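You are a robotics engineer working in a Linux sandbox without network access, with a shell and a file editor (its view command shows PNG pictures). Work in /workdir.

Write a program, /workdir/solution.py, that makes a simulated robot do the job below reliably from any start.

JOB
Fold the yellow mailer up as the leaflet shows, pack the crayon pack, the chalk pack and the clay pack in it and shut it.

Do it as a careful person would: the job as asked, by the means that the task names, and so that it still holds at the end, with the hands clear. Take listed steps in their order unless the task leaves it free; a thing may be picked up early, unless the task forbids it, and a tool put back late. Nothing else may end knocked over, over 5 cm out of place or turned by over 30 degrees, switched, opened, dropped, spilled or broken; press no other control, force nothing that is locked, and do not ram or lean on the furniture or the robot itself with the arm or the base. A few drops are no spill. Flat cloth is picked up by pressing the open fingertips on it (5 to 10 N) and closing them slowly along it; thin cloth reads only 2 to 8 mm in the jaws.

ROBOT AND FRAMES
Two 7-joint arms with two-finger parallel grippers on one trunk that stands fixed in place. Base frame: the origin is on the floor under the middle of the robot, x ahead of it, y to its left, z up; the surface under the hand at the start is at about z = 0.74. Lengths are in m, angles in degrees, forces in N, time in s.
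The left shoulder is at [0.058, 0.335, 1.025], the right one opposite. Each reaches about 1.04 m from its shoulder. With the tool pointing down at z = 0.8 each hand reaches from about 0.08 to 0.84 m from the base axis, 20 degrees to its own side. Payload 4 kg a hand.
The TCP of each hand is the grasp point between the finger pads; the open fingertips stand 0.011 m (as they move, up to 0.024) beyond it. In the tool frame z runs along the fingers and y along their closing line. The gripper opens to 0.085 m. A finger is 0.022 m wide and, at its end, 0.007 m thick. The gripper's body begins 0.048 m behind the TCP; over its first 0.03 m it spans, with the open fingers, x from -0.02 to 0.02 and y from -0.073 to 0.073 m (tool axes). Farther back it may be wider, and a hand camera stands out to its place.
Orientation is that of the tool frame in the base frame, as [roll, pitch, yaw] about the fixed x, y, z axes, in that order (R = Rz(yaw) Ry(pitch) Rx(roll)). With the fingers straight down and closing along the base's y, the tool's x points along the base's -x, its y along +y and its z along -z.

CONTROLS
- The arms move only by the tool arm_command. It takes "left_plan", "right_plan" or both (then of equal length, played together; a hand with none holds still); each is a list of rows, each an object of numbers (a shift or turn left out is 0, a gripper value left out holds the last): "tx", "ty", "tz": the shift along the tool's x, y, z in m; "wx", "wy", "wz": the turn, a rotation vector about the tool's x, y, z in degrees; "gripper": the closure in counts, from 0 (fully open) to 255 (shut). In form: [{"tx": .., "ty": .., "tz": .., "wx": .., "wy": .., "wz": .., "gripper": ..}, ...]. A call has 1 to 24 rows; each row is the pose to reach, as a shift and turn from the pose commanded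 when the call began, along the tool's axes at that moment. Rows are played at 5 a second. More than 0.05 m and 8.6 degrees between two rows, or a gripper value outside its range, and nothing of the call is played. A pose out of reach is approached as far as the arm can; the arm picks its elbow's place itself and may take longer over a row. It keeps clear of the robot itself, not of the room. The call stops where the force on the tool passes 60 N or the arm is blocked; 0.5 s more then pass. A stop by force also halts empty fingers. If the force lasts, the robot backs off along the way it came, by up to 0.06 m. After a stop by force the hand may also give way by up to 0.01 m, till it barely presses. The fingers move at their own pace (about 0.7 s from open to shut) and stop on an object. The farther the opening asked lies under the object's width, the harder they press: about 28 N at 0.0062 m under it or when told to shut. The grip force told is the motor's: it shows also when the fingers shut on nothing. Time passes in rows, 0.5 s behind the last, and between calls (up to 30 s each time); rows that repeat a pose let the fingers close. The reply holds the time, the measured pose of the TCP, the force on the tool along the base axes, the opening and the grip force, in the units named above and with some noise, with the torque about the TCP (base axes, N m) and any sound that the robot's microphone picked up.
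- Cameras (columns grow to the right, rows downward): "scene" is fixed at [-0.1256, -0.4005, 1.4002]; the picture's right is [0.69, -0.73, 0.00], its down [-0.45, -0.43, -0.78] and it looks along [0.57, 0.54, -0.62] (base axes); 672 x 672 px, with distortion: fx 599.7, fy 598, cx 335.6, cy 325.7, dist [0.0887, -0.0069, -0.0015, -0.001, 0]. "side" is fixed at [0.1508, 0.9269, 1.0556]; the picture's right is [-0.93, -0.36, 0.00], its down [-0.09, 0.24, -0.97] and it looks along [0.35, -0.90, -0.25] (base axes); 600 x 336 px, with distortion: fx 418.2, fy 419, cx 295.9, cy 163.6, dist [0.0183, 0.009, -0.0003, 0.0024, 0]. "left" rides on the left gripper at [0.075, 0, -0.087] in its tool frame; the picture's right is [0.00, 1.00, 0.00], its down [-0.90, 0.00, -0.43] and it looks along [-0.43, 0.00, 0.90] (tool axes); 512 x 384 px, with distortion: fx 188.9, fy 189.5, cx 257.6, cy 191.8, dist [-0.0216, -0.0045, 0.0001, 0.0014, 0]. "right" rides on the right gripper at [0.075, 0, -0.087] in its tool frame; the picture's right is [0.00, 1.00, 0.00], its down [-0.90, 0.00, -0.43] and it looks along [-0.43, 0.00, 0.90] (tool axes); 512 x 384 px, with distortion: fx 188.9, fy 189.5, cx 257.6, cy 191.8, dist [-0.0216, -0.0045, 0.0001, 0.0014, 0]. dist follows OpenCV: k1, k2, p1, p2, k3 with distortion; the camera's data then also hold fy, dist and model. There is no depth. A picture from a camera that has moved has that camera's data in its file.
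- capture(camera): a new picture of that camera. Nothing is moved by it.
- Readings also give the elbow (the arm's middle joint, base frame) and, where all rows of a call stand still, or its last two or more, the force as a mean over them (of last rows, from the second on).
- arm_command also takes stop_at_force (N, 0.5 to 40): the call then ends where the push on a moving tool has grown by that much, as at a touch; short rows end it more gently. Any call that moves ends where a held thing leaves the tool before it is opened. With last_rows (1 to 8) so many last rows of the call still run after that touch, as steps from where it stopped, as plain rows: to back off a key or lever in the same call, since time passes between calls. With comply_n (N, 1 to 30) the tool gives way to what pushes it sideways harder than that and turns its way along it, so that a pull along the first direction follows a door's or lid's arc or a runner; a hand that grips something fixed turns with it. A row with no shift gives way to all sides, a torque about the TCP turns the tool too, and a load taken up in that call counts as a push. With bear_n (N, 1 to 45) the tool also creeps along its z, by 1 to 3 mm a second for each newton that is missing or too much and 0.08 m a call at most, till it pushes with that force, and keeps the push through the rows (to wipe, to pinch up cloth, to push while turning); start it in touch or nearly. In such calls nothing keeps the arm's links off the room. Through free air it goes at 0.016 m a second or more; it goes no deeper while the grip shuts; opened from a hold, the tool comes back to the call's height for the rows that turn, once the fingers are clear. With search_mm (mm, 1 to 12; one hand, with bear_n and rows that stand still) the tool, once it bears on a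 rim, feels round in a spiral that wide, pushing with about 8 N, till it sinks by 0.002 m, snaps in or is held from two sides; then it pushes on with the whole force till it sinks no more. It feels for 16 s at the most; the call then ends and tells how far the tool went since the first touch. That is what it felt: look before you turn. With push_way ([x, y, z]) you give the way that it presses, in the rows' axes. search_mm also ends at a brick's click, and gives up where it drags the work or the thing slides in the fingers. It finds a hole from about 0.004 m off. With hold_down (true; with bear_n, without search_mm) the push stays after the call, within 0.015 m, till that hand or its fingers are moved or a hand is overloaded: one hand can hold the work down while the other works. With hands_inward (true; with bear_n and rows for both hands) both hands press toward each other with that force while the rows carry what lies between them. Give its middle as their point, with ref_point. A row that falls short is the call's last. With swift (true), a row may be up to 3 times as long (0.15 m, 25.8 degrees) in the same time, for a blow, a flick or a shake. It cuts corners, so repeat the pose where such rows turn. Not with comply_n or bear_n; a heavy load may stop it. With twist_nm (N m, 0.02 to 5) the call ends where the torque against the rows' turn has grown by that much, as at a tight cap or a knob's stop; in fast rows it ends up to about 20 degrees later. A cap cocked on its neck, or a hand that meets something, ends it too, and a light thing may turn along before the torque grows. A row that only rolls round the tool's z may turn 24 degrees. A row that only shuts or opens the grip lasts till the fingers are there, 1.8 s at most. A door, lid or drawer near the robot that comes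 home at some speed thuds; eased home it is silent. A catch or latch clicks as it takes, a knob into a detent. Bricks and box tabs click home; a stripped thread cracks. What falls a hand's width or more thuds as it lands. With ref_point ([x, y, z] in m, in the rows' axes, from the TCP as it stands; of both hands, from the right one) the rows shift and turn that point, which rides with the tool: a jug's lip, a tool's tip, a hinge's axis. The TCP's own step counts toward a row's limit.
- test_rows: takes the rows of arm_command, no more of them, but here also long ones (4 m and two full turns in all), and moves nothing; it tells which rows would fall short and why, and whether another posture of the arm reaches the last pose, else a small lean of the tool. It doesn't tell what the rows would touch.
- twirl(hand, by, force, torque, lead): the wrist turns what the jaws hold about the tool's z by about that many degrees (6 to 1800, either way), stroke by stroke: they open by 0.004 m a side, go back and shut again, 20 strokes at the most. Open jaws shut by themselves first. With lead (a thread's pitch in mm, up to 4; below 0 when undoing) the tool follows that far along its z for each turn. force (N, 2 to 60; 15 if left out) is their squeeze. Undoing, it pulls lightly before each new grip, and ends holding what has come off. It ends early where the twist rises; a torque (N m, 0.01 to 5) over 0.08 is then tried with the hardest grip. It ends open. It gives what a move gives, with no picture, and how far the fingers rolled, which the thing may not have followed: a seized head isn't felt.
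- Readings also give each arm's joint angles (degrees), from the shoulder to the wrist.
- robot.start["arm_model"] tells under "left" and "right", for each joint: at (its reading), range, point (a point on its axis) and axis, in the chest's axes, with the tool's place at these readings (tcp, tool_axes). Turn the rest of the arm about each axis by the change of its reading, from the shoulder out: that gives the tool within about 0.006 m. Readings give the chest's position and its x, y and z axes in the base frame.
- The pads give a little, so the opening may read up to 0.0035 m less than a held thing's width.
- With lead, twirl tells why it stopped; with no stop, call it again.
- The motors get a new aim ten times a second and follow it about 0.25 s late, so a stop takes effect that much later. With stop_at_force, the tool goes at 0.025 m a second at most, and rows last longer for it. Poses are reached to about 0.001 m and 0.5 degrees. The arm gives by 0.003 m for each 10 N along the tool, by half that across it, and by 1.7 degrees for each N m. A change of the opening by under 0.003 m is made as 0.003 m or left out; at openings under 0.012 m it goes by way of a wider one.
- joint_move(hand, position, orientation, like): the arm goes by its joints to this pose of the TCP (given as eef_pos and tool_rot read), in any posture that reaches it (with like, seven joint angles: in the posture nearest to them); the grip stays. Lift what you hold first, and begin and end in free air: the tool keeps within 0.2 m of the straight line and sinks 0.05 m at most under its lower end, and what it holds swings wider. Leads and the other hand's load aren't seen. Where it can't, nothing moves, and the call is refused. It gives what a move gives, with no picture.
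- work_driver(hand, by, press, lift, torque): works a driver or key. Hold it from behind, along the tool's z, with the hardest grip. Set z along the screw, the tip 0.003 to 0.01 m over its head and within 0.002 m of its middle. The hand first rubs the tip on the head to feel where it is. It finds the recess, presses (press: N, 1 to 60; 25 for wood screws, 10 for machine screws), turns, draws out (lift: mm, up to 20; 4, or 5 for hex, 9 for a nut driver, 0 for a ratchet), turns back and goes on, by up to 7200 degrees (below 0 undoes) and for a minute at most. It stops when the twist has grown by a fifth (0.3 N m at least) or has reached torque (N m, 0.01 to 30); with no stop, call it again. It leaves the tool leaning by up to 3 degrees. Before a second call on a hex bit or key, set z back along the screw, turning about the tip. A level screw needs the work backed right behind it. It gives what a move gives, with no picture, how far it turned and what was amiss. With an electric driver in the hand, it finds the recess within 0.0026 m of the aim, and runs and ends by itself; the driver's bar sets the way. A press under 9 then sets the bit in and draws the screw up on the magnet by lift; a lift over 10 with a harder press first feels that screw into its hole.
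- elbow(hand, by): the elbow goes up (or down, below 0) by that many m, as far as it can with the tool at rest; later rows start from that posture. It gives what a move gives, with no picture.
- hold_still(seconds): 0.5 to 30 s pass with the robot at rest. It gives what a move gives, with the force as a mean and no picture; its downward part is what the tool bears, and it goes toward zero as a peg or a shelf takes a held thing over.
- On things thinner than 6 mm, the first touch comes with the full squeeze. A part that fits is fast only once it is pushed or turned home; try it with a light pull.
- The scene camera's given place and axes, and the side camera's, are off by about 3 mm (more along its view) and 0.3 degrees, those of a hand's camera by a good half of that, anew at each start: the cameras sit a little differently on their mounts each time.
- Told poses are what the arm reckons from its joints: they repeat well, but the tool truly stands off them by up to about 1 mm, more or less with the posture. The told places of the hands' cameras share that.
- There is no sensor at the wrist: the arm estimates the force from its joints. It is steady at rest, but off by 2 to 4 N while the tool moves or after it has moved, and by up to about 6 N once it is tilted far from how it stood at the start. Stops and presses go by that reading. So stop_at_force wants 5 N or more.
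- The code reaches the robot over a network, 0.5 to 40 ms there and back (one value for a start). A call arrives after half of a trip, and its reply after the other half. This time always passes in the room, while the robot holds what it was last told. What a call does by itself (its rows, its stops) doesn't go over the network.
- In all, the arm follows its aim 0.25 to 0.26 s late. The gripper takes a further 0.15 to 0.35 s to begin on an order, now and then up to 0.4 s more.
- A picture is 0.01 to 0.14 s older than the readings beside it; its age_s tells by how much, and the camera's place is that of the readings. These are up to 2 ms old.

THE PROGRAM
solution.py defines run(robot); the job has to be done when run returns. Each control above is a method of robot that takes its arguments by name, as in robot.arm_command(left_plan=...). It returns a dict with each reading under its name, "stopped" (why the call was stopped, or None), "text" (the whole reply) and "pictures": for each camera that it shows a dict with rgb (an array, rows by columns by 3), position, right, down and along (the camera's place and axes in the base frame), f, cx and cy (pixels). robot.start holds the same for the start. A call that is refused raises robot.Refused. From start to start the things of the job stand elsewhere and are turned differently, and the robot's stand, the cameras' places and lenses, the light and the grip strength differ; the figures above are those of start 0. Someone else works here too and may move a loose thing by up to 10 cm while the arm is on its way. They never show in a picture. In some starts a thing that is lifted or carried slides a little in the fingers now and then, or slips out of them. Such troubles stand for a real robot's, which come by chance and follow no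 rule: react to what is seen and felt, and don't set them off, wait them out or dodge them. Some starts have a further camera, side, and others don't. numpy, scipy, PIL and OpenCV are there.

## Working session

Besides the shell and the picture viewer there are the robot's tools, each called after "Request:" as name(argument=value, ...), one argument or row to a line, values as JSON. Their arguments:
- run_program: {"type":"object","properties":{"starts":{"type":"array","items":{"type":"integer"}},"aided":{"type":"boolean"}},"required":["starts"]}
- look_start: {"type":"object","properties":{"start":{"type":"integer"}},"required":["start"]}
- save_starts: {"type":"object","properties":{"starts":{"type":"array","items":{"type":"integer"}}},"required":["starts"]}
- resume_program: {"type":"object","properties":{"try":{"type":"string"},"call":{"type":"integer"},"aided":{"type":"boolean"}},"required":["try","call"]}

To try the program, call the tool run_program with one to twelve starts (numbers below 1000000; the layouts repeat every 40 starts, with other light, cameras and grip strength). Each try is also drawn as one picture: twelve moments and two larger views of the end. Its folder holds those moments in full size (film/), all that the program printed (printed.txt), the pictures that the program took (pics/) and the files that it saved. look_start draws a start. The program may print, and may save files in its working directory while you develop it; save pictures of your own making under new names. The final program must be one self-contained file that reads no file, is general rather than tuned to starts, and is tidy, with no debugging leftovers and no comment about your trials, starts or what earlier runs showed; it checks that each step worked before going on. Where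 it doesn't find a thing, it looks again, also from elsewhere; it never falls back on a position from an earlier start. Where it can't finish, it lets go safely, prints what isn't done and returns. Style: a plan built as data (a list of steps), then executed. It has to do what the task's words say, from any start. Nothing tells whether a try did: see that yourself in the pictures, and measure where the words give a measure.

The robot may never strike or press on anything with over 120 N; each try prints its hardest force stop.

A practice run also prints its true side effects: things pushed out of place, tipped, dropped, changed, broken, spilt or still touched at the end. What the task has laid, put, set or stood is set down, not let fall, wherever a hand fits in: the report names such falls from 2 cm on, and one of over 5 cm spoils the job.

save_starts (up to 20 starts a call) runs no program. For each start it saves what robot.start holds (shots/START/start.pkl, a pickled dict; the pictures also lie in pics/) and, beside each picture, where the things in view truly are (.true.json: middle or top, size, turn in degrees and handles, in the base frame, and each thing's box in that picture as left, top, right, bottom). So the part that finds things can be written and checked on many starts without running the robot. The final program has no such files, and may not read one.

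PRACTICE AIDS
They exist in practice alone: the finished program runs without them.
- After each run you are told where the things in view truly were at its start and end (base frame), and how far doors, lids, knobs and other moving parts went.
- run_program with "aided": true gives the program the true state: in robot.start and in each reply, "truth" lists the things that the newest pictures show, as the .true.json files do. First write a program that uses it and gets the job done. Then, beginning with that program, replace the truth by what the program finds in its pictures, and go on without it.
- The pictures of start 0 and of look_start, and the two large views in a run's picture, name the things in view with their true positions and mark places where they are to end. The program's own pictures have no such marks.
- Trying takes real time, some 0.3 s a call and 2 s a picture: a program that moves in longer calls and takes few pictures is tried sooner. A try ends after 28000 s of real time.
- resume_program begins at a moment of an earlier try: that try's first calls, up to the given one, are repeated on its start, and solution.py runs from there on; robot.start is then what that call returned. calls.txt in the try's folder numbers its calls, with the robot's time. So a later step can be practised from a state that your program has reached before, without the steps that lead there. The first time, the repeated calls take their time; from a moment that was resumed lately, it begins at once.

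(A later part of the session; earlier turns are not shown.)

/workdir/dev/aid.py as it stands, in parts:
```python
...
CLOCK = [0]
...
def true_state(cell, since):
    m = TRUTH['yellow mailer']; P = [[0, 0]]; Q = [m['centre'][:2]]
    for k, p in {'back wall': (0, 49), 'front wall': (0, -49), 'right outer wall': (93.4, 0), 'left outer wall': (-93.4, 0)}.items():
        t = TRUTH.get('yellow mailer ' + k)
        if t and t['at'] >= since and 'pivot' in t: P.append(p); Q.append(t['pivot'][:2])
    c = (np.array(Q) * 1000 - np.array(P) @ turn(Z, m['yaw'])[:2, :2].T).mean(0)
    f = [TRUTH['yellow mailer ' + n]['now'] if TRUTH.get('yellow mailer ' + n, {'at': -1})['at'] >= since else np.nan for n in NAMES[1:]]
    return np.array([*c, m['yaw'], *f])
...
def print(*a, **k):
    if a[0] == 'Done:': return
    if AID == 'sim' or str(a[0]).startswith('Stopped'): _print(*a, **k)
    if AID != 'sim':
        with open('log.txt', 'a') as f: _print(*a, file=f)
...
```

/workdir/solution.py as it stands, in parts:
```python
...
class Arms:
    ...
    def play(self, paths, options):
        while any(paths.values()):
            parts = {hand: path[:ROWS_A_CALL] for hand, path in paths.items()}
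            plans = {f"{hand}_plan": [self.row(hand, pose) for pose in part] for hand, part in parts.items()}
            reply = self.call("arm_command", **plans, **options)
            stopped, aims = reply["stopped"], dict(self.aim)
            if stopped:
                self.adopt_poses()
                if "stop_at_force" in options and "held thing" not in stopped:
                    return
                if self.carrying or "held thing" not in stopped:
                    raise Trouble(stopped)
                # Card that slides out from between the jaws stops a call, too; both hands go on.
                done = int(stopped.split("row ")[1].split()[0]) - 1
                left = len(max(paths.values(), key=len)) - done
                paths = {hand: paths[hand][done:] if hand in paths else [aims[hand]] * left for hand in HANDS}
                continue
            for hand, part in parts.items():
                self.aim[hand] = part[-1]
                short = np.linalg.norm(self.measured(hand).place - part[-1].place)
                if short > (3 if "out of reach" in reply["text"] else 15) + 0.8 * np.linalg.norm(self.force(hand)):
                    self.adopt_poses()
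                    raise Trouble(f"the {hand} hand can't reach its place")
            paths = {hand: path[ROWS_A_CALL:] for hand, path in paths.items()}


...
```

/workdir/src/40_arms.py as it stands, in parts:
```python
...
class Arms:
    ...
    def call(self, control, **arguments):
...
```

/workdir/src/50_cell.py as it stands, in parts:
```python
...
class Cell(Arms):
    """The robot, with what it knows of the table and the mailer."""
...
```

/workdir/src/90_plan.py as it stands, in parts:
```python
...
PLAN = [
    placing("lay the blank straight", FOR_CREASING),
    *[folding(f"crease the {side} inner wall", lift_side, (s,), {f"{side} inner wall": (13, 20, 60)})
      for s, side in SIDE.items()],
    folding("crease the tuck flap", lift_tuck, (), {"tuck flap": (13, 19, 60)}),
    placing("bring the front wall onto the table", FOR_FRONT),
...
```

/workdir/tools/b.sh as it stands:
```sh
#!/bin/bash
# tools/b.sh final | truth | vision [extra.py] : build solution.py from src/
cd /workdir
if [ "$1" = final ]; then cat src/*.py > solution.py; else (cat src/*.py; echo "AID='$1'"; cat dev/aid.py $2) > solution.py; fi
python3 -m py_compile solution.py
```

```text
truly, parts that move: yellow mailer left back ear turns from 90 (shut) to 0 (open) degrees: 0 at the start, -16 to 172 on the way, 89.4 at the end; yellow mailer left wall top turns from 90 (shut) to 0 (open) degrees: -0 at the start, -0 to 107.1 on the way, 94 at the end; yellow mailer left inner wall turns from 90 (shut) to 0 (open) degrees: -0 at the start, -0.1 to 106.8 on the way, 85.3 at the end; yellow mailer left outer wall turns from 90 (shut) to 0 (open) degrees: -0 at the start, -0.1 to 90.4 on the way, 89.6 at the end; yellow mailer left lid wing turns from 90 (shut) to 0 (open) degrees: 0 at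 the start, 0 to 172 on the way, 93.7 at the end; yellow mailer left front ear turns from 90 (shut) to 0 (open) degrees: -0 at the start, -24.4 to 172 on the way, 89.4 at the end; yellow mailer back wall turns from 90 (shut) to 0 (open) degrees: -0 at the start, -0 to 144.8 on the way, 91.3 at the end; yellow mailer lid turns from 90 (shut) to 0 (open) degrees: -0 at the start, -12.3 to 91.5 on the way, 91.5 at the end
Done: lay the blank straight
Done: crease the right inner wall
Done: crease the left inner wall
Done: crease the tuck flap
Done: bring the front wall onto the table
Done: crease the front wall
Done: fold the front wall up
Done: bring the tuck flap within reach
Done: fold the back wall up
Done: bring the sides within reach
Done: fold the right front ear in
Done: fold the right back ear in
Done: fold the left front ear in
Done: fold the left back ear in
Done: push the walls upright
Done: roll the right side over
Done: lock the right side
Done: roll the left side over
Done: lock the left side
Done: press the sides' tops flat
Done: turn the wrists back
Done: bring the box near the packs
Done: fold the right wing in
Done: fold the left wing in
Done: pack the crayon pack
Done: push the crayon pack aside
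Trouble with 'pack the chalk pack': the chalk pack isn't between the jaws
Done: pack the chalk pack
Done: push the chalk pack aside
Done: pack the clay pack
Done: turn the wrists back
Done: fold the tuck flap
Done: shut the lid

start 152: the program ran to its end; ended at 528 s after 353 calls; force stops 0; side effects: none; picture: runs/069_start152/film.png
truly, at the start (base frame, m): yellow mailer middle [0.321, 0.157, 0.741], turned -91.0 degrees; crayon pack middle [0.309, -0.165, 0.753], turned -81.0 degrees; yellow mailer inside top [0.325, 0.157, 0.743], turned -91.0 degrees; chalk pack middle [0.389, -0.158, 0.753], turned -90.0 degrees; clay pack middle [0.469, -0.151, 0.753], turned -82.0 degrees; yellow mailer left lid wing middle [0.478, 0.258, 0.741], turned to 0.0 degrees (shut 90.0, open 0.0); yellow mailer lid middle [0.476, 0.155, 0.741], turned to -0.0 degrees (shut 90.0, open 0.0); yellow mailer tuck flap middle [0.549, 0.153, 0.741], turned to -0.0 degrees (shut 90.0, open 0.0); mailer leaflet middle [0.728, 0.193, 0.873], turned -102.0 degrees; yellow mailer left back ear middle [0.399, 0.267, 0.741], turned to 0.0 degrees (shut 90.0, open 0.0); yellow mailer back wall middle [0.399, 0.156, 0.741], turned to -0.0 degrees (shut 90.0, open 0.0); art goods tray middle [0.389, -0.158, 0.747], turned -85.0 degrees; yellow mailer right lid wing middle [0.474, 0.051, 0.741], turned to 0.0 degrees (shut 90.0, open 0.0); yellow mailer left outer wall middle [0.323, 0.28, 0.741], turned to -0.0 degrees (shut 90.0, open 0.0); yellow mailer left wall top middle [0.323, 0.313, 0.741], turned to -0.0 degrees (shut 90.0, open 0.0); yellow mailer right back ear middle [0.396, 0.045, 0.741], turned to 0.0 degrees (shut 90.0, open 0.0)
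truly, at the end (base frame, m): yellow mailer middle [0.46, 0.222, 0.741], turned -88.0 degrees; crayon pack middle [0.309, -0.165, 0.753], turned -81.0 degrees; yellow mailer inside top [0.464, 0.222, 0.743], turned -88.0 degrees; chalk pack middle [0.389, -0.158, 0.753], turned -90.0 degrees; clay pack middle [0.469, -0.151, 0.753], turned -82.0 degrees; yellow mailer tuck flap middle [0.548, 0.225, 0.915], turned to 22.0 degrees (shut 90.0, open 0.0); yellow mailer left lid wing middle [0.534, 0.328, 0.844], turned to 0.1 degrees (shut 90.0, open 0.0); yellow mailer right inner wall middle [0.465, 0.099, 0.817], turned to 4.2 degrees (shut 90.0, open 0.0); yellow mailer right lid wing middle [0.541, 0.122, 0.844], turned to 1.4 degrees (shut 90.0, open 0.0); yellow mailer lid middle [0.538, 0.225, 0.844], turned to 0.3 degrees (shut 90.0, open 0.0); yellow mailer right wall top middle [0.465, 0.089, 0.787], turned to 59.8 degrees (shut 90.0, open 0.0); yellow mailer right front ear middle [0.427, 0.131, 0.775], turned to 89.7 degrees (shut 90.0, open 0.0); yellow mailer left front ear middle [0.42, 0.309, 0.775], turned to 94.3 degrees (shut 90.0, open 0.0); yellow mailer left back ear middle [0.493, 0.312, 0.774], turned to 93.6 degrees (shut 90.0, open 0.0); yellow mailer right outer wall middle [0.465, 0.108, 0.763], turned to 46.0 degrees (shut 90.0, open 0.0); yellow mailer right back ear middle [0.5, 0.132, 0.774], turned to 85.5 degrees (shut 90.0, open 0.0)
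truly, parts that move: yellow mailer left lid wing turns from 90 (shut) to 0 (open) degrees: 0 at the start, 0 to 0.1 on the way, 0.1 at the end; yellow mailer lid turns from 90 (shut) to 0 (open) degrees: -0 at the start, -0 to 13.6 on the way, 0.3 at the end; yellow mailer tuck flap turns from 90 (shut) to 0 (open) degrees: -0 at the start, -0 to 48.5 on the way, 22 at the end; yellow mailer left back ear turns from 90 (shut) to 0 (open) degrees: 0 at the start, -14.8 to 172 on the way, 93.6 at the end; yellow mailer back wall turns from 90 (shut) to 0 (open) degrees: -0 at the start, -0 to 144.5 on the way, 74.2 at the end; yellow mailer right lid wing turns from 90 (shut) to 0 (open) degrees: 0 at the start, 0 to 2.3 on the way, 1.4 at the end; yellow mailer left outer wall turns from 90 (shut) to 0 (open) degrees: -0 at the start, -0.1 to 0.7 on the way, 0.6 at the end; yellow mailer left wall top turns from 90 (shut) to 0 (open) degrees: -0 at the start, -0 to 12 on the way, 0.7 at the end
Done: lay the blank straight
Done: crease the right inner wall
Done: crease the left inner wall
Done: crease the tuck flap
Done: bring the front wall onto the table
Done: crease the front wall
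Done: fold the front wall up
Done: bring the tuck flap within reach
Done: fold the back wall up
Done: bring the sides within reach
Done: fold the right front ear in
Done: fold the right back ear in
Done: fold the left front ear in
Done: fold the left back ear in
Done: push the walls upright
Done: roll the right side over
Trouble with 'lock the right side': the ears have buckled sideways
Trouble with 'lock the right side': the ears have buckled sideways
Trouble with 'lock the right side': the ears have buckled sideways
Trouble with 'lock the right side': the ears have buckled sideways
Trouble with 'lock the right side': the ears have buckled sideways
Stopped: 'lock the right side' didn't work in 5 attempts. Not done: lock the right side; roll the left side over; lock the left side; press the sides' tops flat; turn the wrists back; bring the box near the packs; fold the right wing in; fold the left wing in; pack the crayon pack; push the crayon pack aside; pack the chalk pack; push the chalk pack aside; pack the clay pack; turn the wrists back; fold the tuck flap; shut the lid.

start 154: the program ran to its end; ended at 728 s after 479 calls; force stops 0; side effects: none; picture: runs/069_start154/film.png
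truly, at the start (base frame, m): yellow mailer middle [0.352, 0.158, 0.741], turned -92.0 degrees; crayon pack middle [0.34, -0.212, 0.753], turned -85.0 degrees; yellow mailer inside top [0.356, 0.158, 0.743], turned -92.0 degrees; chalk pack middle [0.42, -0.211, 0.753], turned -94.0 degrees; clay pack middle [0.5, -0.21, 0.753], turned -86.0 degrees; art goods tray middle [0.42, -0.211, 0.747], turned -89.0 degrees; green plug middle [0.527, -0.377, 0.746], turned -90.0 degrees; yellow mailer lid middle [0.507, 0.152, 0.741], turned to -0.0 degrees (shut 90.0, open 0.0); yellow mailer left lid wing middle [0.511, 0.255, 0.741], turned to 0.0 degrees (shut 90.0, open 0.0); yellow mailer tuck flap middle [0.58, 0.149, 0.741], turned to -0.0 degrees (shut 90.0, open 0.0); yellow mailer back wall middle [0.43, 0.155, 0.741], turned to -0.0 degrees (shut 90.0, open 0.0); green plug middle [0.527, -0.403, 0.746], turned -90.0 degrees; yellow mailer left back ear middle [0.433, 0.266, 0.741], turned to 0.0 degrees (shut 90.0, open 0.0); yellow mailer right lid wing middle [0.503, 0.049, 0.741], turned to 0.0 degrees (shut 90.0, open 0.0); mailer leaflet middle [0.758, 0.158, 0.873], turned -86.0 degrees; blue plug middle [0.527, -0.437, 0.746], turned -90.0 degrees
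truly, at the end (base frame, m): yellow mailer middle [0.465, 0.134, 0.741], turned -95.0 degrees; crayon pack middle [0.471, 0.18, 0.751], turned -6.0 degrees; yellow mailer inside top [0.469, 0.133, 0.743], turned -95.0 degrees; chalk pack middle [0.461, 0.084, 0.751], turned -7.0 degrees; clay pack middle [0.466, 0.131, 0.751], turned -5.0 degrees; yellow mailer left wall top middle [0.473, 0.224, 0.8], turned to 94.3 degrees (shut 90.0, open 0.0); yellow mailer right wall top middle [0.456, 0.044, 0.8], turned to 94.2 degrees (shut 90.0, open 0.0); yellow mailer left lid wing middle [0.474, 0.214, 0.777], turned to 93.7 degrees (shut 90.0, open 0.0); yellow mailer right lid wing middle [0.459, 0.053, 0.777], turned to 93.2 degrees (shut 90.0, open 0.0); yellow mailer right outer wall middle [0.456, 0.041, 0.771], turned to 89.6 degrees (shut 90.0, open 0.0); yellow mailer left outer wall middle [0.473, 0.227, 0.771], turned to 89.6 degrees (shut 90.0, open 0.0); yellow mailer left front ear middle [0.445, 0.226, 0.77], turned to 89.4 degrees (shut 90.0, open 0.0); yellow mailer right front ear middle [0.429, 0.047, 0.77], turned to 89.4 degrees (shut 90.0, open 0.0); yellow mailer right inner wall middle [0.457, 0.048, 0.771], turned to 85.1 degrees (shut 90.0, open 0.0); yellow mailer left inner wall middle [0.473, 0.22, 0.771], turned to 85.0 degrees (shut 90.0, open 0.0); yellow mailer right back ear middle [0.483, 0.042, 0.769], turned to 89.4 degrees (shut 90.0, open 0.0)
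truly, parts that move: yellow mailer lid turns from 90 (shut) to 0 (open) degrees: -0 at the start, -12.7 to 91.5 on the way, 91.5 at the end; yellow mailer left lid wing turns from 90 (shut) to 0 (open) degrees: 0 at the start, 0 to 172 on the way, 93.7 at the end; yellow mailer tuck flap turns from 90 (shut) to 0 (open) degrees: -0 at the start, -0 to 122.3 on the way, 88.1 at the end; yellow mailer back wall turns from 90 (shut) to 0 (open) degrees: -0 at the start, -0 to 144.8 on the way, 91.3 at the end; yellow mailer left back ear turns from 90 (shut) to 0 (open) degrees: 0 at the start, -15.9 to 172 on the way, 89.4 at the end; yellow mailer right lid wing turns from 90 (shut) to 0 (open) degrees: 0 at the start, 0 to 172 on the way, 93.2 at the end; yellow mailer left wall top turns from 90 (shut) to 0 (open) degrees: -0 at the start, -0 to 113.5 on the way, 94.3 at the end; yellow mailer left outer wall turns from 90 (shut) to 0 (open) degrees: -0 at the start, -0.1 to 90.4 on the way, 89.6 at the end
Done: lay the blank straight
Done: crease the right inner wall
Done: crease the left inner wall
Done: crease the tuck flap
Done: bring the front wall onto the table
Done: crease the front wall
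Done: fold the front wall up
Done: bring the tuck flap within reach
Done: fold the back wall up
Done: bring the sides within reach
Done: fold the right front ear in
Done: fold the right back ear in
Done: fold the left front ear in
Done: fold the left back ear in
Done: push the walls upright
Done: roll the right side over
Done: lock the right side
Done: roll the left side over
Done: lock the left side
Done: press the sides' tops flat
Trouble with 'turn the wrists back': joint_move was refused: it found no way there; nothing moved
Trouble with 'turn the wrists back': joint_move was refused: it found no way there; nothing moved
Done: turn the wrists back
Done: bring the box near the packs
Done: fold the right wing in
Done: fold the left wing in
Done: pack the crayon pack
Done: push the crayon pack aside
Done: pack the chalk pack
Done: push the chalk pack aside
Done: pack the clay pack
Done: turn the wrists back
Done: fold the tuck flap
Done: shut the lid

start 155: the program ran to its end; ended at 724 s after 473 calls; force stops 0; side effects: none; picture: runs/069_start155/film.png
truly, at the start (base frame, m): yellow mailer middle [0.312, 0.171, 0.741], turned -78.0 degrees; crayon pack middle [0.299, -0.136, 0.753], turned -95.0 degrees; yellow mailer inside top [0.316, 0.172, 0.743], turned -78.0 degrees; chalk pack middle [0.378, -0.148, 0.753], turned -104.0 degrees; clay pack middle [0.457, -0.16, 0.753], turned -96.0 degrees; art goods tray middle [0.378, -0.148, 0.747], turned -99.0 degrees; green plug middle [0.477, -0.327, 0.746], turned -90.0 degrees; green plug middle [0.477, -0.353, 0.746], turned -90.0 degrees; green lead middle [0.591, -0.34, 0.743]; yellow mailer lid middle [0.464, 0.203, 0.741], turned to -0.0 degrees (shut 90.0, open 0.0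); yellow mailer tuck flap middle [0.536, 0.218, 0.741], turned to -0.0 degrees (shut 90.0, open 0.0); yellow mailer left lid wing middle [0.443, 0.304, 0.741], turned to 0.0 degrees (shut 90.0, open 0.0); blue plug middle [0.477, -0.387, 0.746], turned -90.0 degrees; yellow mailer back wall middle [0.389, 0.187, 0.741], turned to -0.0 degrees (shut 90.0, open 0.0); yellow mailer right lid wing middle [0.485, 0.101, 0.741], turned to 0.0 degrees (shut 90.0, open 0.0); mailer leaflet middle [0.745, 0.202, 0.873], turned -96.0 degrees
truly, at the end (base frame, m): yellow mailer middle [0.467, 0.133, 0.741], turned -95.0 degrees; crayon pack middle [0.471, 0.182, 0.751], turned -6.0 degrees; yellow mailer inside top [0.471, 0.132, 0.743], turned -95.0 degrees; chalk pack middle [0.463, 0.083, 0.751], turned -6.0 degrees; clay pack middle [0.467, 0.133, 0.751], turned -7.0 degrees; yellow mailer left wall top middle [0.475, 0.223, 0.8], turned to 94.4 degrees (shut 90.0, open 0.0); yellow mailer right wall top middle [0.458, 0.043, 0.8], turned to 94.2 degrees (shut 90.0, open 0.0); yellow mailer left lid wing middle [0.475, 0.213, 0.777], turned to 93.5 degrees (shut 90.0, open 0.0); yellow mailer right lid wing middle [0.461, 0.052, 0.777], turned to 93.2 degrees (shut 90.0, open 0.0); yellow mailer left outer wall middle [0.475, 0.226, 0.771], turned to 89.6 degrees (shut 90.0, open 0.0); yellow mailer right outer wall middle [0.458, 0.04, 0.771], turned to 89.6 degrees (shut 90.0, open 0.0); yellow mailer left front ear middle [0.447, 0.225, 0.77], turned to 89.4 degrees (shut 90.0, open 0.0); yellow mailer left inner wall middle [0.475, 0.219, 0.771], turned to 84.9 degrees (shut 90.0, open 0.0); yellow mailer right front ear middle [0.43, 0.046, 0.77], turned to 89.4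 degrees (shut 90.0, open 0.0); yellow mailer right inner wall middle [0.459, 0.047, 0.771], turned to 85.1 degrees (shut 90.0, open 0.0); yellow mailer left back ear middle [0.502, 0.22, 0.769], turned to 89.4 degrees (shut 90.0, open 0.0)
truly, parts that move: yellow mailer lid turns from 90 (shut) to 0 (open) degrees: -0 at the start, -11.8 to 91.5 on the way, 91.5 at the end; yellow mailer tuck flap turns from 90 (shut) to 0 (open) degrees: -0 at the start, -0 to 121.4 on the way, 88.1 at the end; yellow mailer left lid wing turns from 90 (shut) to 0 (open) degrees: 0 at the start, 0 to 172 on the way, 93.5 at the end; yellow mailer back wall turns from 90 (shut) to 0 (open) degrees: -0 at the start, -0 to 144.3 on the way, 91.3 at the end; yellow mailer right lid wing turns from 90 (shut) to 0 (open) degrees: 0 at the start, 0 to 172 on the way, 93.2 at the end; yellow mailer left back ear turns from 90 (shut) to 0 (open) degrees: 0 at the start, -14.6 to 172 on the way, 89.4 at the end; yellow mailer right inner wall turns from 90 (shut) to 0 (open) degrees: -0 at the start, -15.9 to 98 on the way, 85.1 at the end; yellow mailer right back ear turns from 90 (shut) to 0 (open) degrees: 0 at the start, -14.7 to 172 on the way, 89.4 at the end
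Done: lay the blank straight
Done: crease the right inner wall
Done: crease the left inner wall
Done: crease the tuck flap
Done: bring the front wall onto the table
Done: crease the front wall
Done: fold the front wall up
Done: bring the tuck flap within reach
Done: fold the back wall up
Done: bring the sides within reach
Done: fold the right front ear in
Done: fold the right back ear in
Done: fold the left front ear in
Done: fold the left back ear in
Done: push the walls upright
Done: roll the right side over
Done: lock the right side
Done: roll the left side over
Done: lock the left side
Done: press the sides' tops flat
Done: turn the wrists back
Done: bring the box near the packs
Done: fold the right wing in
Done: fold the left wing in
Done: pack the crayon pack
Done: push the crayon pack aside
Done: pack the chalk pack
Done: push the chalk pack aside
Done: pack the clay pack
Done: turn the wrists back
Done: fold the tuck flap
Done: shut the lid

start 156: the program ran to its end; ended at 772 s after 498 calls; force stops 0; side effects: none; picture: runs/069_start156/film.png
truly, at the start (base frame, m): yellow mailer middle [0.319, 0.264, 0.741], turned -72.0 degrees; crayon pack middle [0.296, -0.094, 0.753], turned -90.0 degrees; yellow mailer inside top [0.323, 0.266, 0.743], turned -72.0 degrees; chalk pack middle [0.376, -0.1, 0.753], turned -99.0 degrees; clay pack middle [0.455, -0.105, 0.753], turned -91.0 degrees; art goods tray middle [0.376, -0.1, 0.747], turned -94.0 degrees; yellow mailer tuck flap middle [0.537, 0.334, 0.741], turned to -0.0 degrees (shut 90.0, open 0.0); yellow mailer left lid wing middle [0.436, 0.41, 0.741], turned to 0.0 degrees (shut 90.0, open 0.0); yellow mailer lid middle [0.467, 0.311, 0.741], turned to -0.0 degrees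 (shut 90.0, open 0.0); yellow mailer left back ear middle [0.358, 0.394, 0.741], turned to 0.0 degrees (shut 90.0, open 0.0); yellow mailer back wall middle [0.394, 0.288, 0.741], turned to -0.0 degrees (shut 90.0, open 0.0); green plug middle [0.477, -0.277, 0.746], turned -90.0 degrees; yellow mailer right inner wall middle [0.376, 0.085, 0.741], turned to -0.0 degrees (shut 90.0, open 0.0); yellow mailer right lid wing middle [0.498, 0.213, 0.741], turned to 0.0 degrees (shut 90.0, open 0.0); mailer leaflet middle [0.749, 0.241, 0.873], turned -109.0 degrees; green plug middle [0.477, -0.303, 0.746], turned -90.0 degrees
truly, at the end (base frame, m): yellow mailer middle [0.465, 0.133, 0.741], turned -95.0 degrees; crayon pack middle [0.472, 0.183, 0.751], turned -11.0 degrees; yellow mailer inside top [0.469, 0.133, 0.743], turned -95.0 degrees; chalk pack middle [0.464, 0.083, 0.751], turned -2.0 degrees; clay pack middle [0.466, 0.134, 0.751], turned -5.0 degrees; yellow mailer left wall top middle [0.472, 0.223, 0.8], turned to 94.1 degrees (shut 90.0, open 0.0); yellow mailer right wall top middle [0.457, 0.043, 0.8], turned to 93.9 degrees (shut 90.0, open 0.0); yellow mailer left lid wing middle [0.473, 0.213, 0.777], turned to 93.6 degrees (shut 90.0, open 0.0); yellow mailer right lid wing middle [0.46, 0.052, 0.777], turned to 93.1 degrees (shut 90.0, open 0.0); yellow mailer left outer wall middle [0.473, 0.226, 0.771], turned to 89.6 degrees (shut 90.0, open 0.0); yellow mailer left front ear middle [0.444, 0.225, 0.77], turned to 89.4 degrees (shut 90.0, open 0.0); yellow mailer left inner wall middle [0.472, 0.219, 0.771], turned to 85.2 degrees (shut 90.0, open 0.0); yellow mailer right outer wall middle [0.457, 0.04, 0.771], turned to 89.6 degrees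 (shut 90.0, open 0.0); yellow mailer right front ear middle [0.429, 0.046, 0.77], turned to 89.4 degrees (shut 90.0, open 0.0); yellow mailer right inner wall middle [0.458, 0.047, 0.771], turned to 85.4 degrees (shut 90.0, open 0.0); yellow mailer left back ear middle [0.499, 0.221, 0.769], turned to 89.4 degrees (shut 90.0, open 0.0)
truly, parts that move: yellow mailer tuck flap turns from 90 (shut) to 0 (open) degrees: -0 at the start, -0 to 119 on the way, 88.1 at the end; yellow mailer left lid wing turns from 90 (shut) to 0 (open) degrees: 0 at the start, 0 to 172 on the way, 93.6 at the end; yellow mailer lid turns from 90 (shut) to 0 (open) degrees: -0 at the start, -12.6 to 91.5 on the way, 91.5 at the end; yellow mailer left back ear turns from 90 (shut) to 0 (open) degrees: 0 at the start, -16.4 to 172 on the way, 89.4 at the end; yellow mailer back wall turns from 90 (shut) to 0 (open) degrees: -0 at the start, -0 to 145 on the way, 91.3 at the end; yellow mailer right inner wall turns from 90 (shut) to 0 (open) degrees: -0 at the start, -0.7 to 99.3 on the way, 85.4 at the end; yellow mailer right lid wing turns from 90 (shut) to 0 (open) degrees: 0 at the start, 0 to 172 on the way, 93.1 at the end; yellow mailer right back ear turns from 90 (shut) to 0 (open) degrees: 0 at the start, -16.5 to 172 on the way, 89.4 at the end
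Done: lay the blank straight
Done: crease the right inner wall
Done: crease the left inner wall
Done: crease the tuck flap
Done: bring the front wall onto the table
Done: crease the front wall
Done: fold the front wall up
Done: bring the tuck flap within reach
Done: fold the back wall up
Done: bring the sides within reach
Done: fold the right front ear in
Done: fold the right back ear in
Done: fold the left front ear in
Done: fold the left back ear in
Done: push the walls upright
Done: roll the right side over
Done: lock the right side
Done: roll the left side over
Done: lock the left side
Done: press the sides' tops flat
Trouble with 'turn the wrists back': joint_move was refused: it found no way there; nothing moved
Done: turn the wrists back
Done: bring the box near the packs
Done: fold the right wing in
Done: fold the left wing in
Done: pack the crayon pack
Done: push the crayon pack aside
Done: pack the chalk pack
Done: push the chalk pack aside
Done: pack the clay pack
Done: turn the wrists back
Done: fold the tuck flap
Done: shut the lid

start 157: the program ran to its end; ended at 733 s after 479 calls; force stops 0; side effects: none; picture: runs/069_start157/film.png
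truly, at the start (base frame, m): yellow mailer middle [0.333, 0.204, 0.741], turned -78.0 degrees; crayon pack middle [0.323, -0.182, 0.753], turned -81.0 degrees; yellow mailer inside top [0.337, 0.205, 0.743], turned -78.0 degrees; chalk pack middle [0.402, -0.175, 0.753], turned -90.0 degrees; clay pack middle [0.482, -0.168, 0.753], turned -82.0 degrees; art goods tray middle [0.402, -0.175, 0.747], turned -85.0 degrees; green plug middle [0.477, -0.327, 0.746], turned -90.0 degrees; green plug middle [0.477, -0.353, 0.746], turned -90.0 degrees; yellow mailer lid middle [0.485, 0.235, 0.741], turned to -0.0 degrees (shut 90.0, open 0.0); green lead middle [0.591, -0.34, 0.743]; yellow mailer left lid wing middle [0.464, 0.337, 0.741], turned to 0.0 degrees (shut 90.0, open 0.0); yellow mailer back wall middle [0.41, 0.22, 0.741], turned to -0.0 degrees (shut 90.0, open 0.0); yellow mailer tuck flap middle [0.557, 0.25, 0.741], turned to -0.0 degrees (shut 90.0, open 0.0); yellow mailer left back ear middle [0.386, 0.329, 0.741], turned to 0.0 degrees (shut 90.0, open 0.0); blue plug middle [0.477, -0.387, 0.746], turned -90.0 degrees; yellow mailer right lid wing middle [0.506, 0.134, 0.741], turned to 0.0 degrees (shut 90.0, open 0.0)
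truly, at the end (base frame, m): yellow mailer middle [0.464, 0.133, 0.741], turned -95.0 degrees; crayon pack middle [0.471, 0.181, 0.751], turned -10.0 degrees; yellow mailer inside top [0.468, 0.132, 0.743], turned -95.0 degrees; chalk pack middle [0.462, 0.082, 0.751], turned 0.0 degrees; clay pack middle [0.468, 0.13, 0.751], turned -5.0 degrees; yellow mailer left wall top middle [0.472, 0.222, 0.8], turned to 94.1 degrees (shut 90.0, open 0.0); yellow mailer right wall top middle [0.456, 0.043, 0.8], turned to 93.9 degrees (shut 90.0, open 0.0); yellow mailer left lid wing middle [0.472, 0.213, 0.777], turned to 93.8 degrees (shut 90.0, open 0.0); yellow mailer right lid wing middle [0.459, 0.052, 0.777], turned to 93.0 degrees (shut 90.0, open 0.0); yellow mailer left outer wall middle [0.472, 0.226, 0.771], turned to 89.6 degrees (shut 90.0, open 0.0); yellow mailer left front ear middle [0.444, 0.225, 0.77], turned to 89.4 degrees (shut 90.0, open 0.0); yellow mailer left inner wall middle [0.471, 0.219, 0.771], turned to 85.2 degrees (shut 90.0, open 0.0); yellow mailer right outer wall middle [0.456, 0.039, 0.771], turned to 89.6 degrees (shut 90.0, open 0.0); yellow mailer right front ear middle [0.428, 0.045, 0.77], turned to 89.4 degrees (shut 90.0, open 0.0); yellow mailer right inner wall middle [0.457, 0.047, 0.771], turned to 85.3 degrees (shut 90.0, open 0.0); yellow mailer left back ear middle [0.499, 0.22, 0.769], turned to 89.4 degrees (shut 90.0, open 0.0)
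truly, parts that move: yellow mailer lid turns from 90 (shut) to 0 (open) degrees: -0 at the start, -12.2 to 91.5 on the way, 91.5 at the end; yellow mailer left lid wing turns from 90 (shut) to 0 (open) degrees: 0 at the start, 0 to 172 on the way, 93.8 at the end; yellow mailer back wall turns from 90 (shut) to 0 (open) degrees: -0 at the start, -0 to 145 on the way, 91.3 at the end; yellow mailer tuck flap turns from 90 (shut) to 0 (open) degrees: -0 at the start, -0 to 118.8 on the way, 88.1 at the end; yellow mailer left back ear turns from 90 (shut) to 0 (open) degrees: 0 at the start, -16.4 to 172 on the way, 89.4 at the end; yellow mailer right lid wing turns from 90 (shut) to 0 (open) degrees: 0 at the start, 0 to 172 on the way, 93 at the end; yellow mailer left outer wall turns from 90 (shut) to 0 (open) degrees: -0 at the start, -0.1 to 90.5 on the way, 89.6 at the end; yellow mailer right inner wall turns from 90 (shut) to 0 (open) degrees: -0 at the start, -0.1 to 99.3 on the way, 85.3 at the end
Done: lay the blank straight
Done: crease the right inner wall
Done: crease the left inner wall
Done: crease the tuck flap
Done: bring the front wall onto the table
Done: crease the front wall
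Done: fold the front wall up
Done: bring the tuck flap within reach
Done: fold the back wall up
Done: bring the sides within reach
Done: fold the right front ear in
Done: fold the right back ear in
Done: fold the left front ear in
Done: fold the left back ear in
Done: push the walls upright
Done: roll the right side over
Done: lock the right side
Done: roll the left side over
Done: lock the left side
Done: press the sides' tops flat
Done: turn the wrists back
Done: bring the box near the packs
Done: fold the right wing in
Done: fold the left wing in
Done: pack the crayon pack
Done: push the crayon pack aside
Done: pack the chalk pack
Done: push the chalk pack aside
Done: pack the clay pack
Done: turn the wrists back
Done: fold the tuck flap
Done: shut the lid

start 158: the program ran to its end; ended at 721 s after 469 calls; force stops 0; side effects: none; picture: runs/069_start158/film.png
truly, at the start (base frame, m): yellow mailer middle [0.398, 0.18, 0.741], turned -84.0 degrees; crayon pack middle [0.356, -0.203, 0.753], turned -79.0 degrees; yellow mailer inside top [0.402, 0.181, 0.743], turned -84.0 degrees; chalk pack middle [0.435, -0.193, 0.753], turned -88.0 degrees; clay pack middle [0.515, -0.184, 0.753], turned -80.0 degrees; art goods tray middle [0.435, -0.193, 0.747], turned -83.0 degrees; yellow mailer back wall middle [0.476, 0.188, 0.741], turned to -0.0 degrees (shut 90.0, open 0.0); yellow mailer right inner wall middle [0.416, -0.007, 0.741], turned to -0.0 degrees (shut 90.0, open 0.0); yellow mailer right back ear middle [0.485, 0.077, 0.741], turned to 0.0 degrees (shut 90.0, open 0.0); yellow mailer front wall middle [0.32, 0.173, 0.741], turned to 0.0 degrees (shut 90.0, open 0.0); yellow mailer right outer wall middle [0.41,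 0.058, 0.741], turned to -0.0 degrees (shut 90.0, open 0.0); yellow mailer right wall top middle [0.413, 0.025, 0.741], turned to -0.0 degrees (shut 90.0, open 0.0); yellow mailer lid middle [0.552, 0.196, 0.741], turned to -0.0 degrees (shut 90.0, open 0.0); yellow mailer left back ear middle [0.463, 0.299, 0.741], turned to 0.0 degrees (shut 90.0, open 0.0); yellow mailer right front ear middle [0.332, 0.062, 0.741], turned to -0.0 degrees (shut 90.0, open 0.0); yellow mailer left outer wall middle [0.385, 0.303, 0.741], turned to -0.0 degrees (shut 90.0, open 0.0)
truly, at the end (base frame, m): yellow mailer middle [0.464, 0.133, 0.741], turned -95.0 degrees; crayon pack middle [0.472, 0.18, 0.751], turned -7.0 degrees; yellow mailer inside top [0.468, 0.132, 0.743], turned -95.0 degrees; chalk pack middle [0.462, 0.083, 0.751], turned -6.0 degrees; clay pack middle [0.47, 0.133, 0.751], turned -4.0 degrees; yellow mailer left wall top middle [0.471, 0.223, 0.8], turned to 94.1 degrees (shut 90.0, open 0.0); yellow mailer right wall top middle [0.457, 0.043, 0.8], turned to 94.0 degrees (shut 90.0, open 0.0); yellow mailer left lid wing middle [0.472, 0.213, 0.777], turned to 93.5 degrees (shut 90.0, open 0.0); yellow mailer right lid wing middle [0.459, 0.052, 0.777], turned to 93.2 degrees (shut 90.0, open 0.0); yellow mailer left outer wall middle [0.472, 0.226, 0.771], turned to 89.5 degrees (shut 90.0, open 0.0); yellow mailer right outer wall middle [0.457, 0.039, 0.771], turned to 89.5 degrees (shut 90.0, open 0.0); yellow mailer left front ear middle [0.443, 0.225, 0.77], turned to 89.4 degrees (shut 90.0, open 0.0); yellow mailer left inner wall middle [0.471, 0.219, 0.771], turned to 85.2 degrees (shut 90.0, open 0.0); yellow mailer right front ear middle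 [0.429, 0.045, 0.77], turned to 89.4 degrees (shut 90.0, open 0.0); yellow mailer right inner wall middle [0.457, 0.047, 0.771], turned to 85.3 degrees (shut 90.0, open 0.0); yellow mailer left back ear middle [0.498, 0.22, 0.769], turned to 89.4 degrees (shut 90.0, open 0.0)
truly, parts that move: yellow mailer back wall turns from 90 (shut) to 0 (open) degrees: -0 at the start, -0 to 144.8 on the way, 91.3 at the end; yellow mailer right inner wall turns from 90 (shut) to 0 (open) degrees: -0 at the start, -17.3 to 109.7 on the way, 85.3 at the end; yellow mailer right back ear turns from 90 (shut) to 0 (open) degrees: 0 at the start, -16.1 to 172 on the way, 89.4 at the end; yellow mailer front wall turns from 90 (shut) to 0 (open) degrees: 0 at the start, 0 to 146.8 on the way, 89.1 at the end; yellow mailer right outer wall turns from 90 (shut) to 0 (open) degrees: -0 at the start, -0.1 to 97.2 on the way, 89.5 at the end; yellow mailer right wall top turns from 90 (shut) to 0 (open) degrees: -0 at the start, -0 to 121.4 on the way, 94 at the end; yellow mailer lid turns from 90 (shut) to 0 (open) degrees: -0 at the start, -11.7 to 91.5 on the way, 91.5 at the end; yellow mailer left back ear turns from 90 (shut) to 0 (open) degrees: 0 at the start, -16 to 172 on the way, 89.4 at the end
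Done: lay the blank straight
Done: crease the right inner wall
Done: crease the left inner wall
Done: crease the tuck flap
Done: bring the front wall onto the table
Done: crease the front wall
Done: fold the front wall up
Done: bring the tuck flap within reach
Done: fold the back wall up
Done: bring the sides within reach
Done: fold the right front ear in
Done: fold the right back ear in
Done: fold the left front ear in
Done: fold the left back ear in
Done: push the walls upright
Done: roll the right side over
Done: lock the right side
Done: roll the left side over
Done: lock the left side
Done: press the sides' tops flat
Done: turn the wrists back
Done: bring the box near the packs
Done: fold the right wing in
Done: fold the left wing in
Done: pack the crayon pack
Done: push the crayon pack aside
Done: pack the chalk pack
Done: push the chalk pack aside
Done: pack the clay pack
Done: turn the wrists back
Done: fold the tuck flap
Done: shut the lid

start 132: the program ran to its end; ended at 745 s after 481 calls; force stops 0; side effects: none; picture: runs/069_start132/film.png
truly, at the start (base frame, m): yellow mailer middle [0.315, 0.249, 0.741], turned -67.0 degrees; crayon pack middle [0.317, -0.128, 0.753], turned -75.0 degrees; yellow mailer inside top [0.319, 0.25, 0.743], turned -67.0 degrees; chalk pack middle [0.395, -0.113, 0.753], turned -84.0 degrees; clay pack middle [0.474, -0.097, 0.753], turned -76.0 degrees; yellow mailer tuck flap middle [0.525, 0.339, 0.741], turned to -0.0 degrees (shut 90.0, open 0.0); yellow mailer lid middle [0.458, 0.31, 0.741], turned to -0.0 degrees (shut 90.0, open 0.0); yellow mailer right lid wing middle [0.499, 0.215, 0.741], turned to 0.0 degrees (shut 90.0, open 0.0); mailer leaflet middle [0.749, 0.253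, 0.873], turned -102.0 degrees; yellow mailer left lid wing middle [0.417, 0.405, 0.741], turned to 0.0 degrees (shut 90.0, open 0.0); yellow mailer back wall middle [0.387, 0.28, 0.741], turned to -0.0 degrees (shut 90.0, open 0.0); yellow mailer right back ear middle [0.43, 0.177, 0.741], turned to 0.0 degrees (shut 90.0, open 0.0); yellow mailer left back ear middle [0.342, 0.381, 0.741], turned to 0.0 degrees (shut 90.0, open 0.0); art goods tray middle [0.395, -0.113, 0.747], turned -79.0 degrees; yellow mailer right outer wall middle [0.364, 0.136, 0.741], turned to -0.0 degrees (shut 90.0, open 0.0); yellow mailer left outer wall middle [0.267, 0.362, 0.741], turned to -0.0 degrees (shut 90.0, open 0.0)
truly, at the end (base frame, m): yellow mailer middle [0.47, 0.131, 0.741], turned -95.0 degrees; crayon pack middle [0.476, 0.181, 0.751], turned -6.0 degrees; yellow mailer inside top [0.474, 0.13, 0.743], turned -95.0 degrees; chalk pack middle [0.47, 0.082, 0.751], turned -2.0 degrees; clay pack middle [0.469, 0.133, 0.751], turned -6.0 degrees; yellow mailer left wall top middle [0.479, 0.221, 0.8], turned to 94.7 degrees (shut 90.0, open 0.0); yellow mailer right wall top middle [0.462, 0.041, 0.8], turned to 93.9 degrees (shut 90.0, open 0.0); yellow mailer left lid wing middle [0.479, 0.211, 0.777], turned to 93.6 degrees (shut 90.0, open 0.0); yellow mailer right lid wing middle [0.464, 0.05, 0.777], turned to 93.4 degrees (shut 90.0, open 0.0); yellow mailer left outer wall middle [0.479, 0.224, 0.771], turned to 89.6 degrees (shut 90.0, open 0.0); yellow mailer left front ear middle [0.451, 0.223, 0.77], turned to 89.4 degrees (shut 90.0, open 0.0); yellow mailer left inner wall middle [0.478, 0.217, 0.771], turned to 84.6 degrees (shut 90.0, open 0.0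); yellow mailer right outer wall middle [0.461, 0.038, 0.771], turned to 89.6 degrees (shut 90.0, open 0.0); yellow mailer right front ear middle [0.434, 0.044, 0.77], turned to 89.4 degrees (shut 90.0, open 0.0); yellow mailer right inner wall middle [0.462, 0.045, 0.771], turned to 85.4 degrees (shut 90.0, open 0.0); yellow mailer left back ear middle [0.506, 0.218, 0.769], turned to 89.4 degrees (shut 90.0, open 0.0)
truly, parts that move: yellow mailer tuck flap turns from 90 (shut) to 0 (open) degrees: -0 at the start, -0 to 123.7 on the way, 88.1 at the end; yellow mailer lid turns from 90 (shut) to 0 (open) degrees: -0 at the start, -12.4 to 91.5 on the way, 91.5 at the end; yellow mailer right lid wing turns from 90 (shut) to 0 (open) degrees: 0 at the start, 0 to 172 on the way, 93.4 at the end; yellow mailer left lid wing turns from 90 (shut) to 0 (open) degrees: 0 at the start, 0 to 172 on the way, 93.6 at the end; yellow mailer back wall turns from 90 (shut) to 0 (open) degrees: -0 at the start, -0 to 145 on the way, 91.3 at the end; yellow mailer right back ear turns from 90 (shut) to 0 (open) degrees: 0 at the start, -16.3 to 172 on the way, 89.4 at the end; yellow mailer left back ear turns from 90 (shut) to 0 (open) degrees: 0 at the start, -16.1 to 172 on the way, 89.4 at the end; yellow mailer right outer wall turns from 90 (shut) to 0 (open) degrees: -0 at the start, -0.1 to 97.2 on the way, 89.6 at the end
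Done: lay the blank straight
Done: crease the right inner wall
Done: crease the left inner wall
Done: crease the tuck flap
Done: bring the front wall onto the table
Done: crease the front wall
Done: fold the front wall up
Done: bring the tuck flap within reach
Done: fold the back wall up
Done: bring the sides within reach
Done: fold the right front ear in
Done: fold the right back ear in
Done: fold the left front ear in
Done: fold the left back ear in
Done: push the walls upright
Done: roll the right side over
Done: lock the right side
Done: roll the left side over
Done: lock the left side
Done: press the sides' tops flat
Done: turn the wrists back
Done: bring the box near the packs
Done: fold the right wing in
Done: fold the left wing in
Done: pack the crayon pack
Done: push the crayon pack aside
Done: pack the chalk pack
Done: push the chalk pack aside
Done: pack the clay pack
Done: turn the wrists back
Done: fold the tuck flap
Done: shut the lid
```

```bash
cd /workdir; cp solution.py solution_069.py; rm -rf src_069; cp -r src src_069
ls runs/069_start152 runs/069_start152/pics | head -20; sed -n '222,275p' runs/069_start152/calls.txt | tr '\n' ';' | sed 's/arm_command/A/g; s/capture/C/g'
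```

```text
runs/069_start152:
calls.txt
film
film.png
pics
printed.txt
solution.py

runs/069_start152/pics:
000_left.json
000_left.png
000_right.json
000_right.png
000_scene.json
000_scene.png
000_side.json
000_side.png
004_left.json
004_left.png
005_right.json
222 333.5 s A;223 335.0 s A;224 335.0 s C;225 335.1 s C;226 337.2 s A;227 338.8 s A;228 340.1 s A;229 343.1 s A;230 347.1 s A;231 350.5 s A;232 352.4 s A;233 356.2 s A;234 359.3 s A;235 361.1 s A;236 364.1 s A;237 364.1 s C;238 364.1 s C;239 366.6 s A;240 367.7 s A;241 370.6 s A;242 372.1 s A;243 373.2 s A;244 374.4 s A;245 375.5 s A;246 376.8 s A;247 377.7 s A;248 380.2 s A;249 381.5 s A;250 382.4 s A;251 383.1 s A;252 385.0 s A;253 385.0 s C;254 385.1 s C;255 387.8 s A;256 388.9 s A;257 392.0 s A;258 393.6 s A;259 394.7 s A;260 395.8 s A;261 396.7 s A;262 398.0 s A;263 398.9 s A;264 401.4 s A;265 402.7 s A;266 403.6 s A;267 404.4 s A;268 405.5 s A;269 405.5 s C;270 405.5 s C;271 407.3 s A;272 411.2 s A;273 414.6 s A;274 415.7 s A;275 418.9 s A;
```

View /workdir/runs/069_start152/film.png

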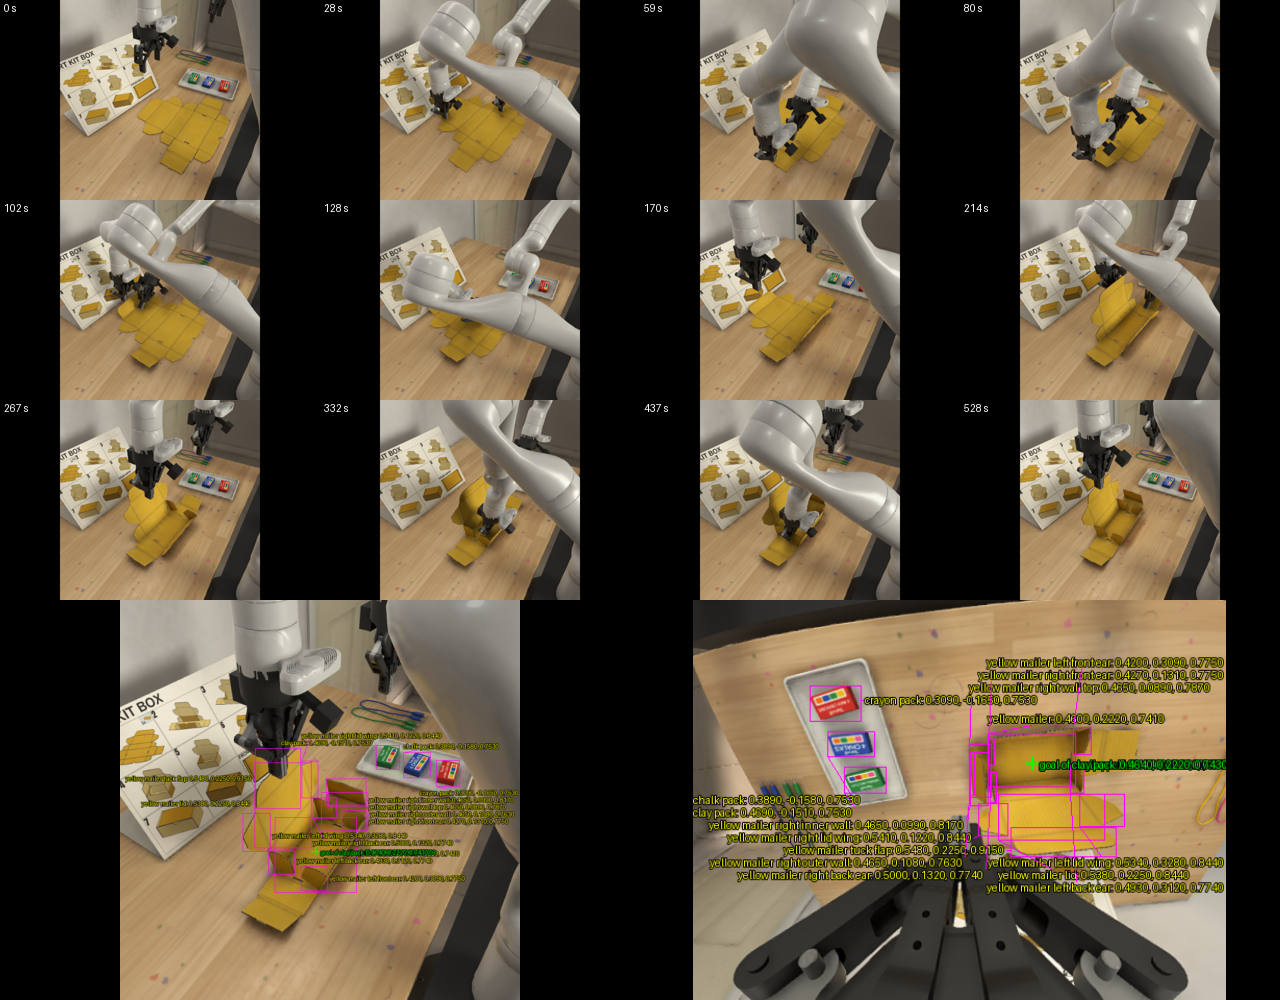

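```bash
cd /workdir; cat > v/x2.py <<'EOF'
_let_go = Cell.let_go
def let_go(cell):
    t0 = CLOCK[0]; cell.call('capture', camera='scene'); cell.call('capture', camera='left'); t = true_state(cell, t0)
    print('    at trouble', t.round(0)); _let_go(cell)
Cell.let_go = let_go
PLAN[:] = PLAN[:21]
EOF
tools/b.sh vision v/x2.py
```

```text
(no output)
```

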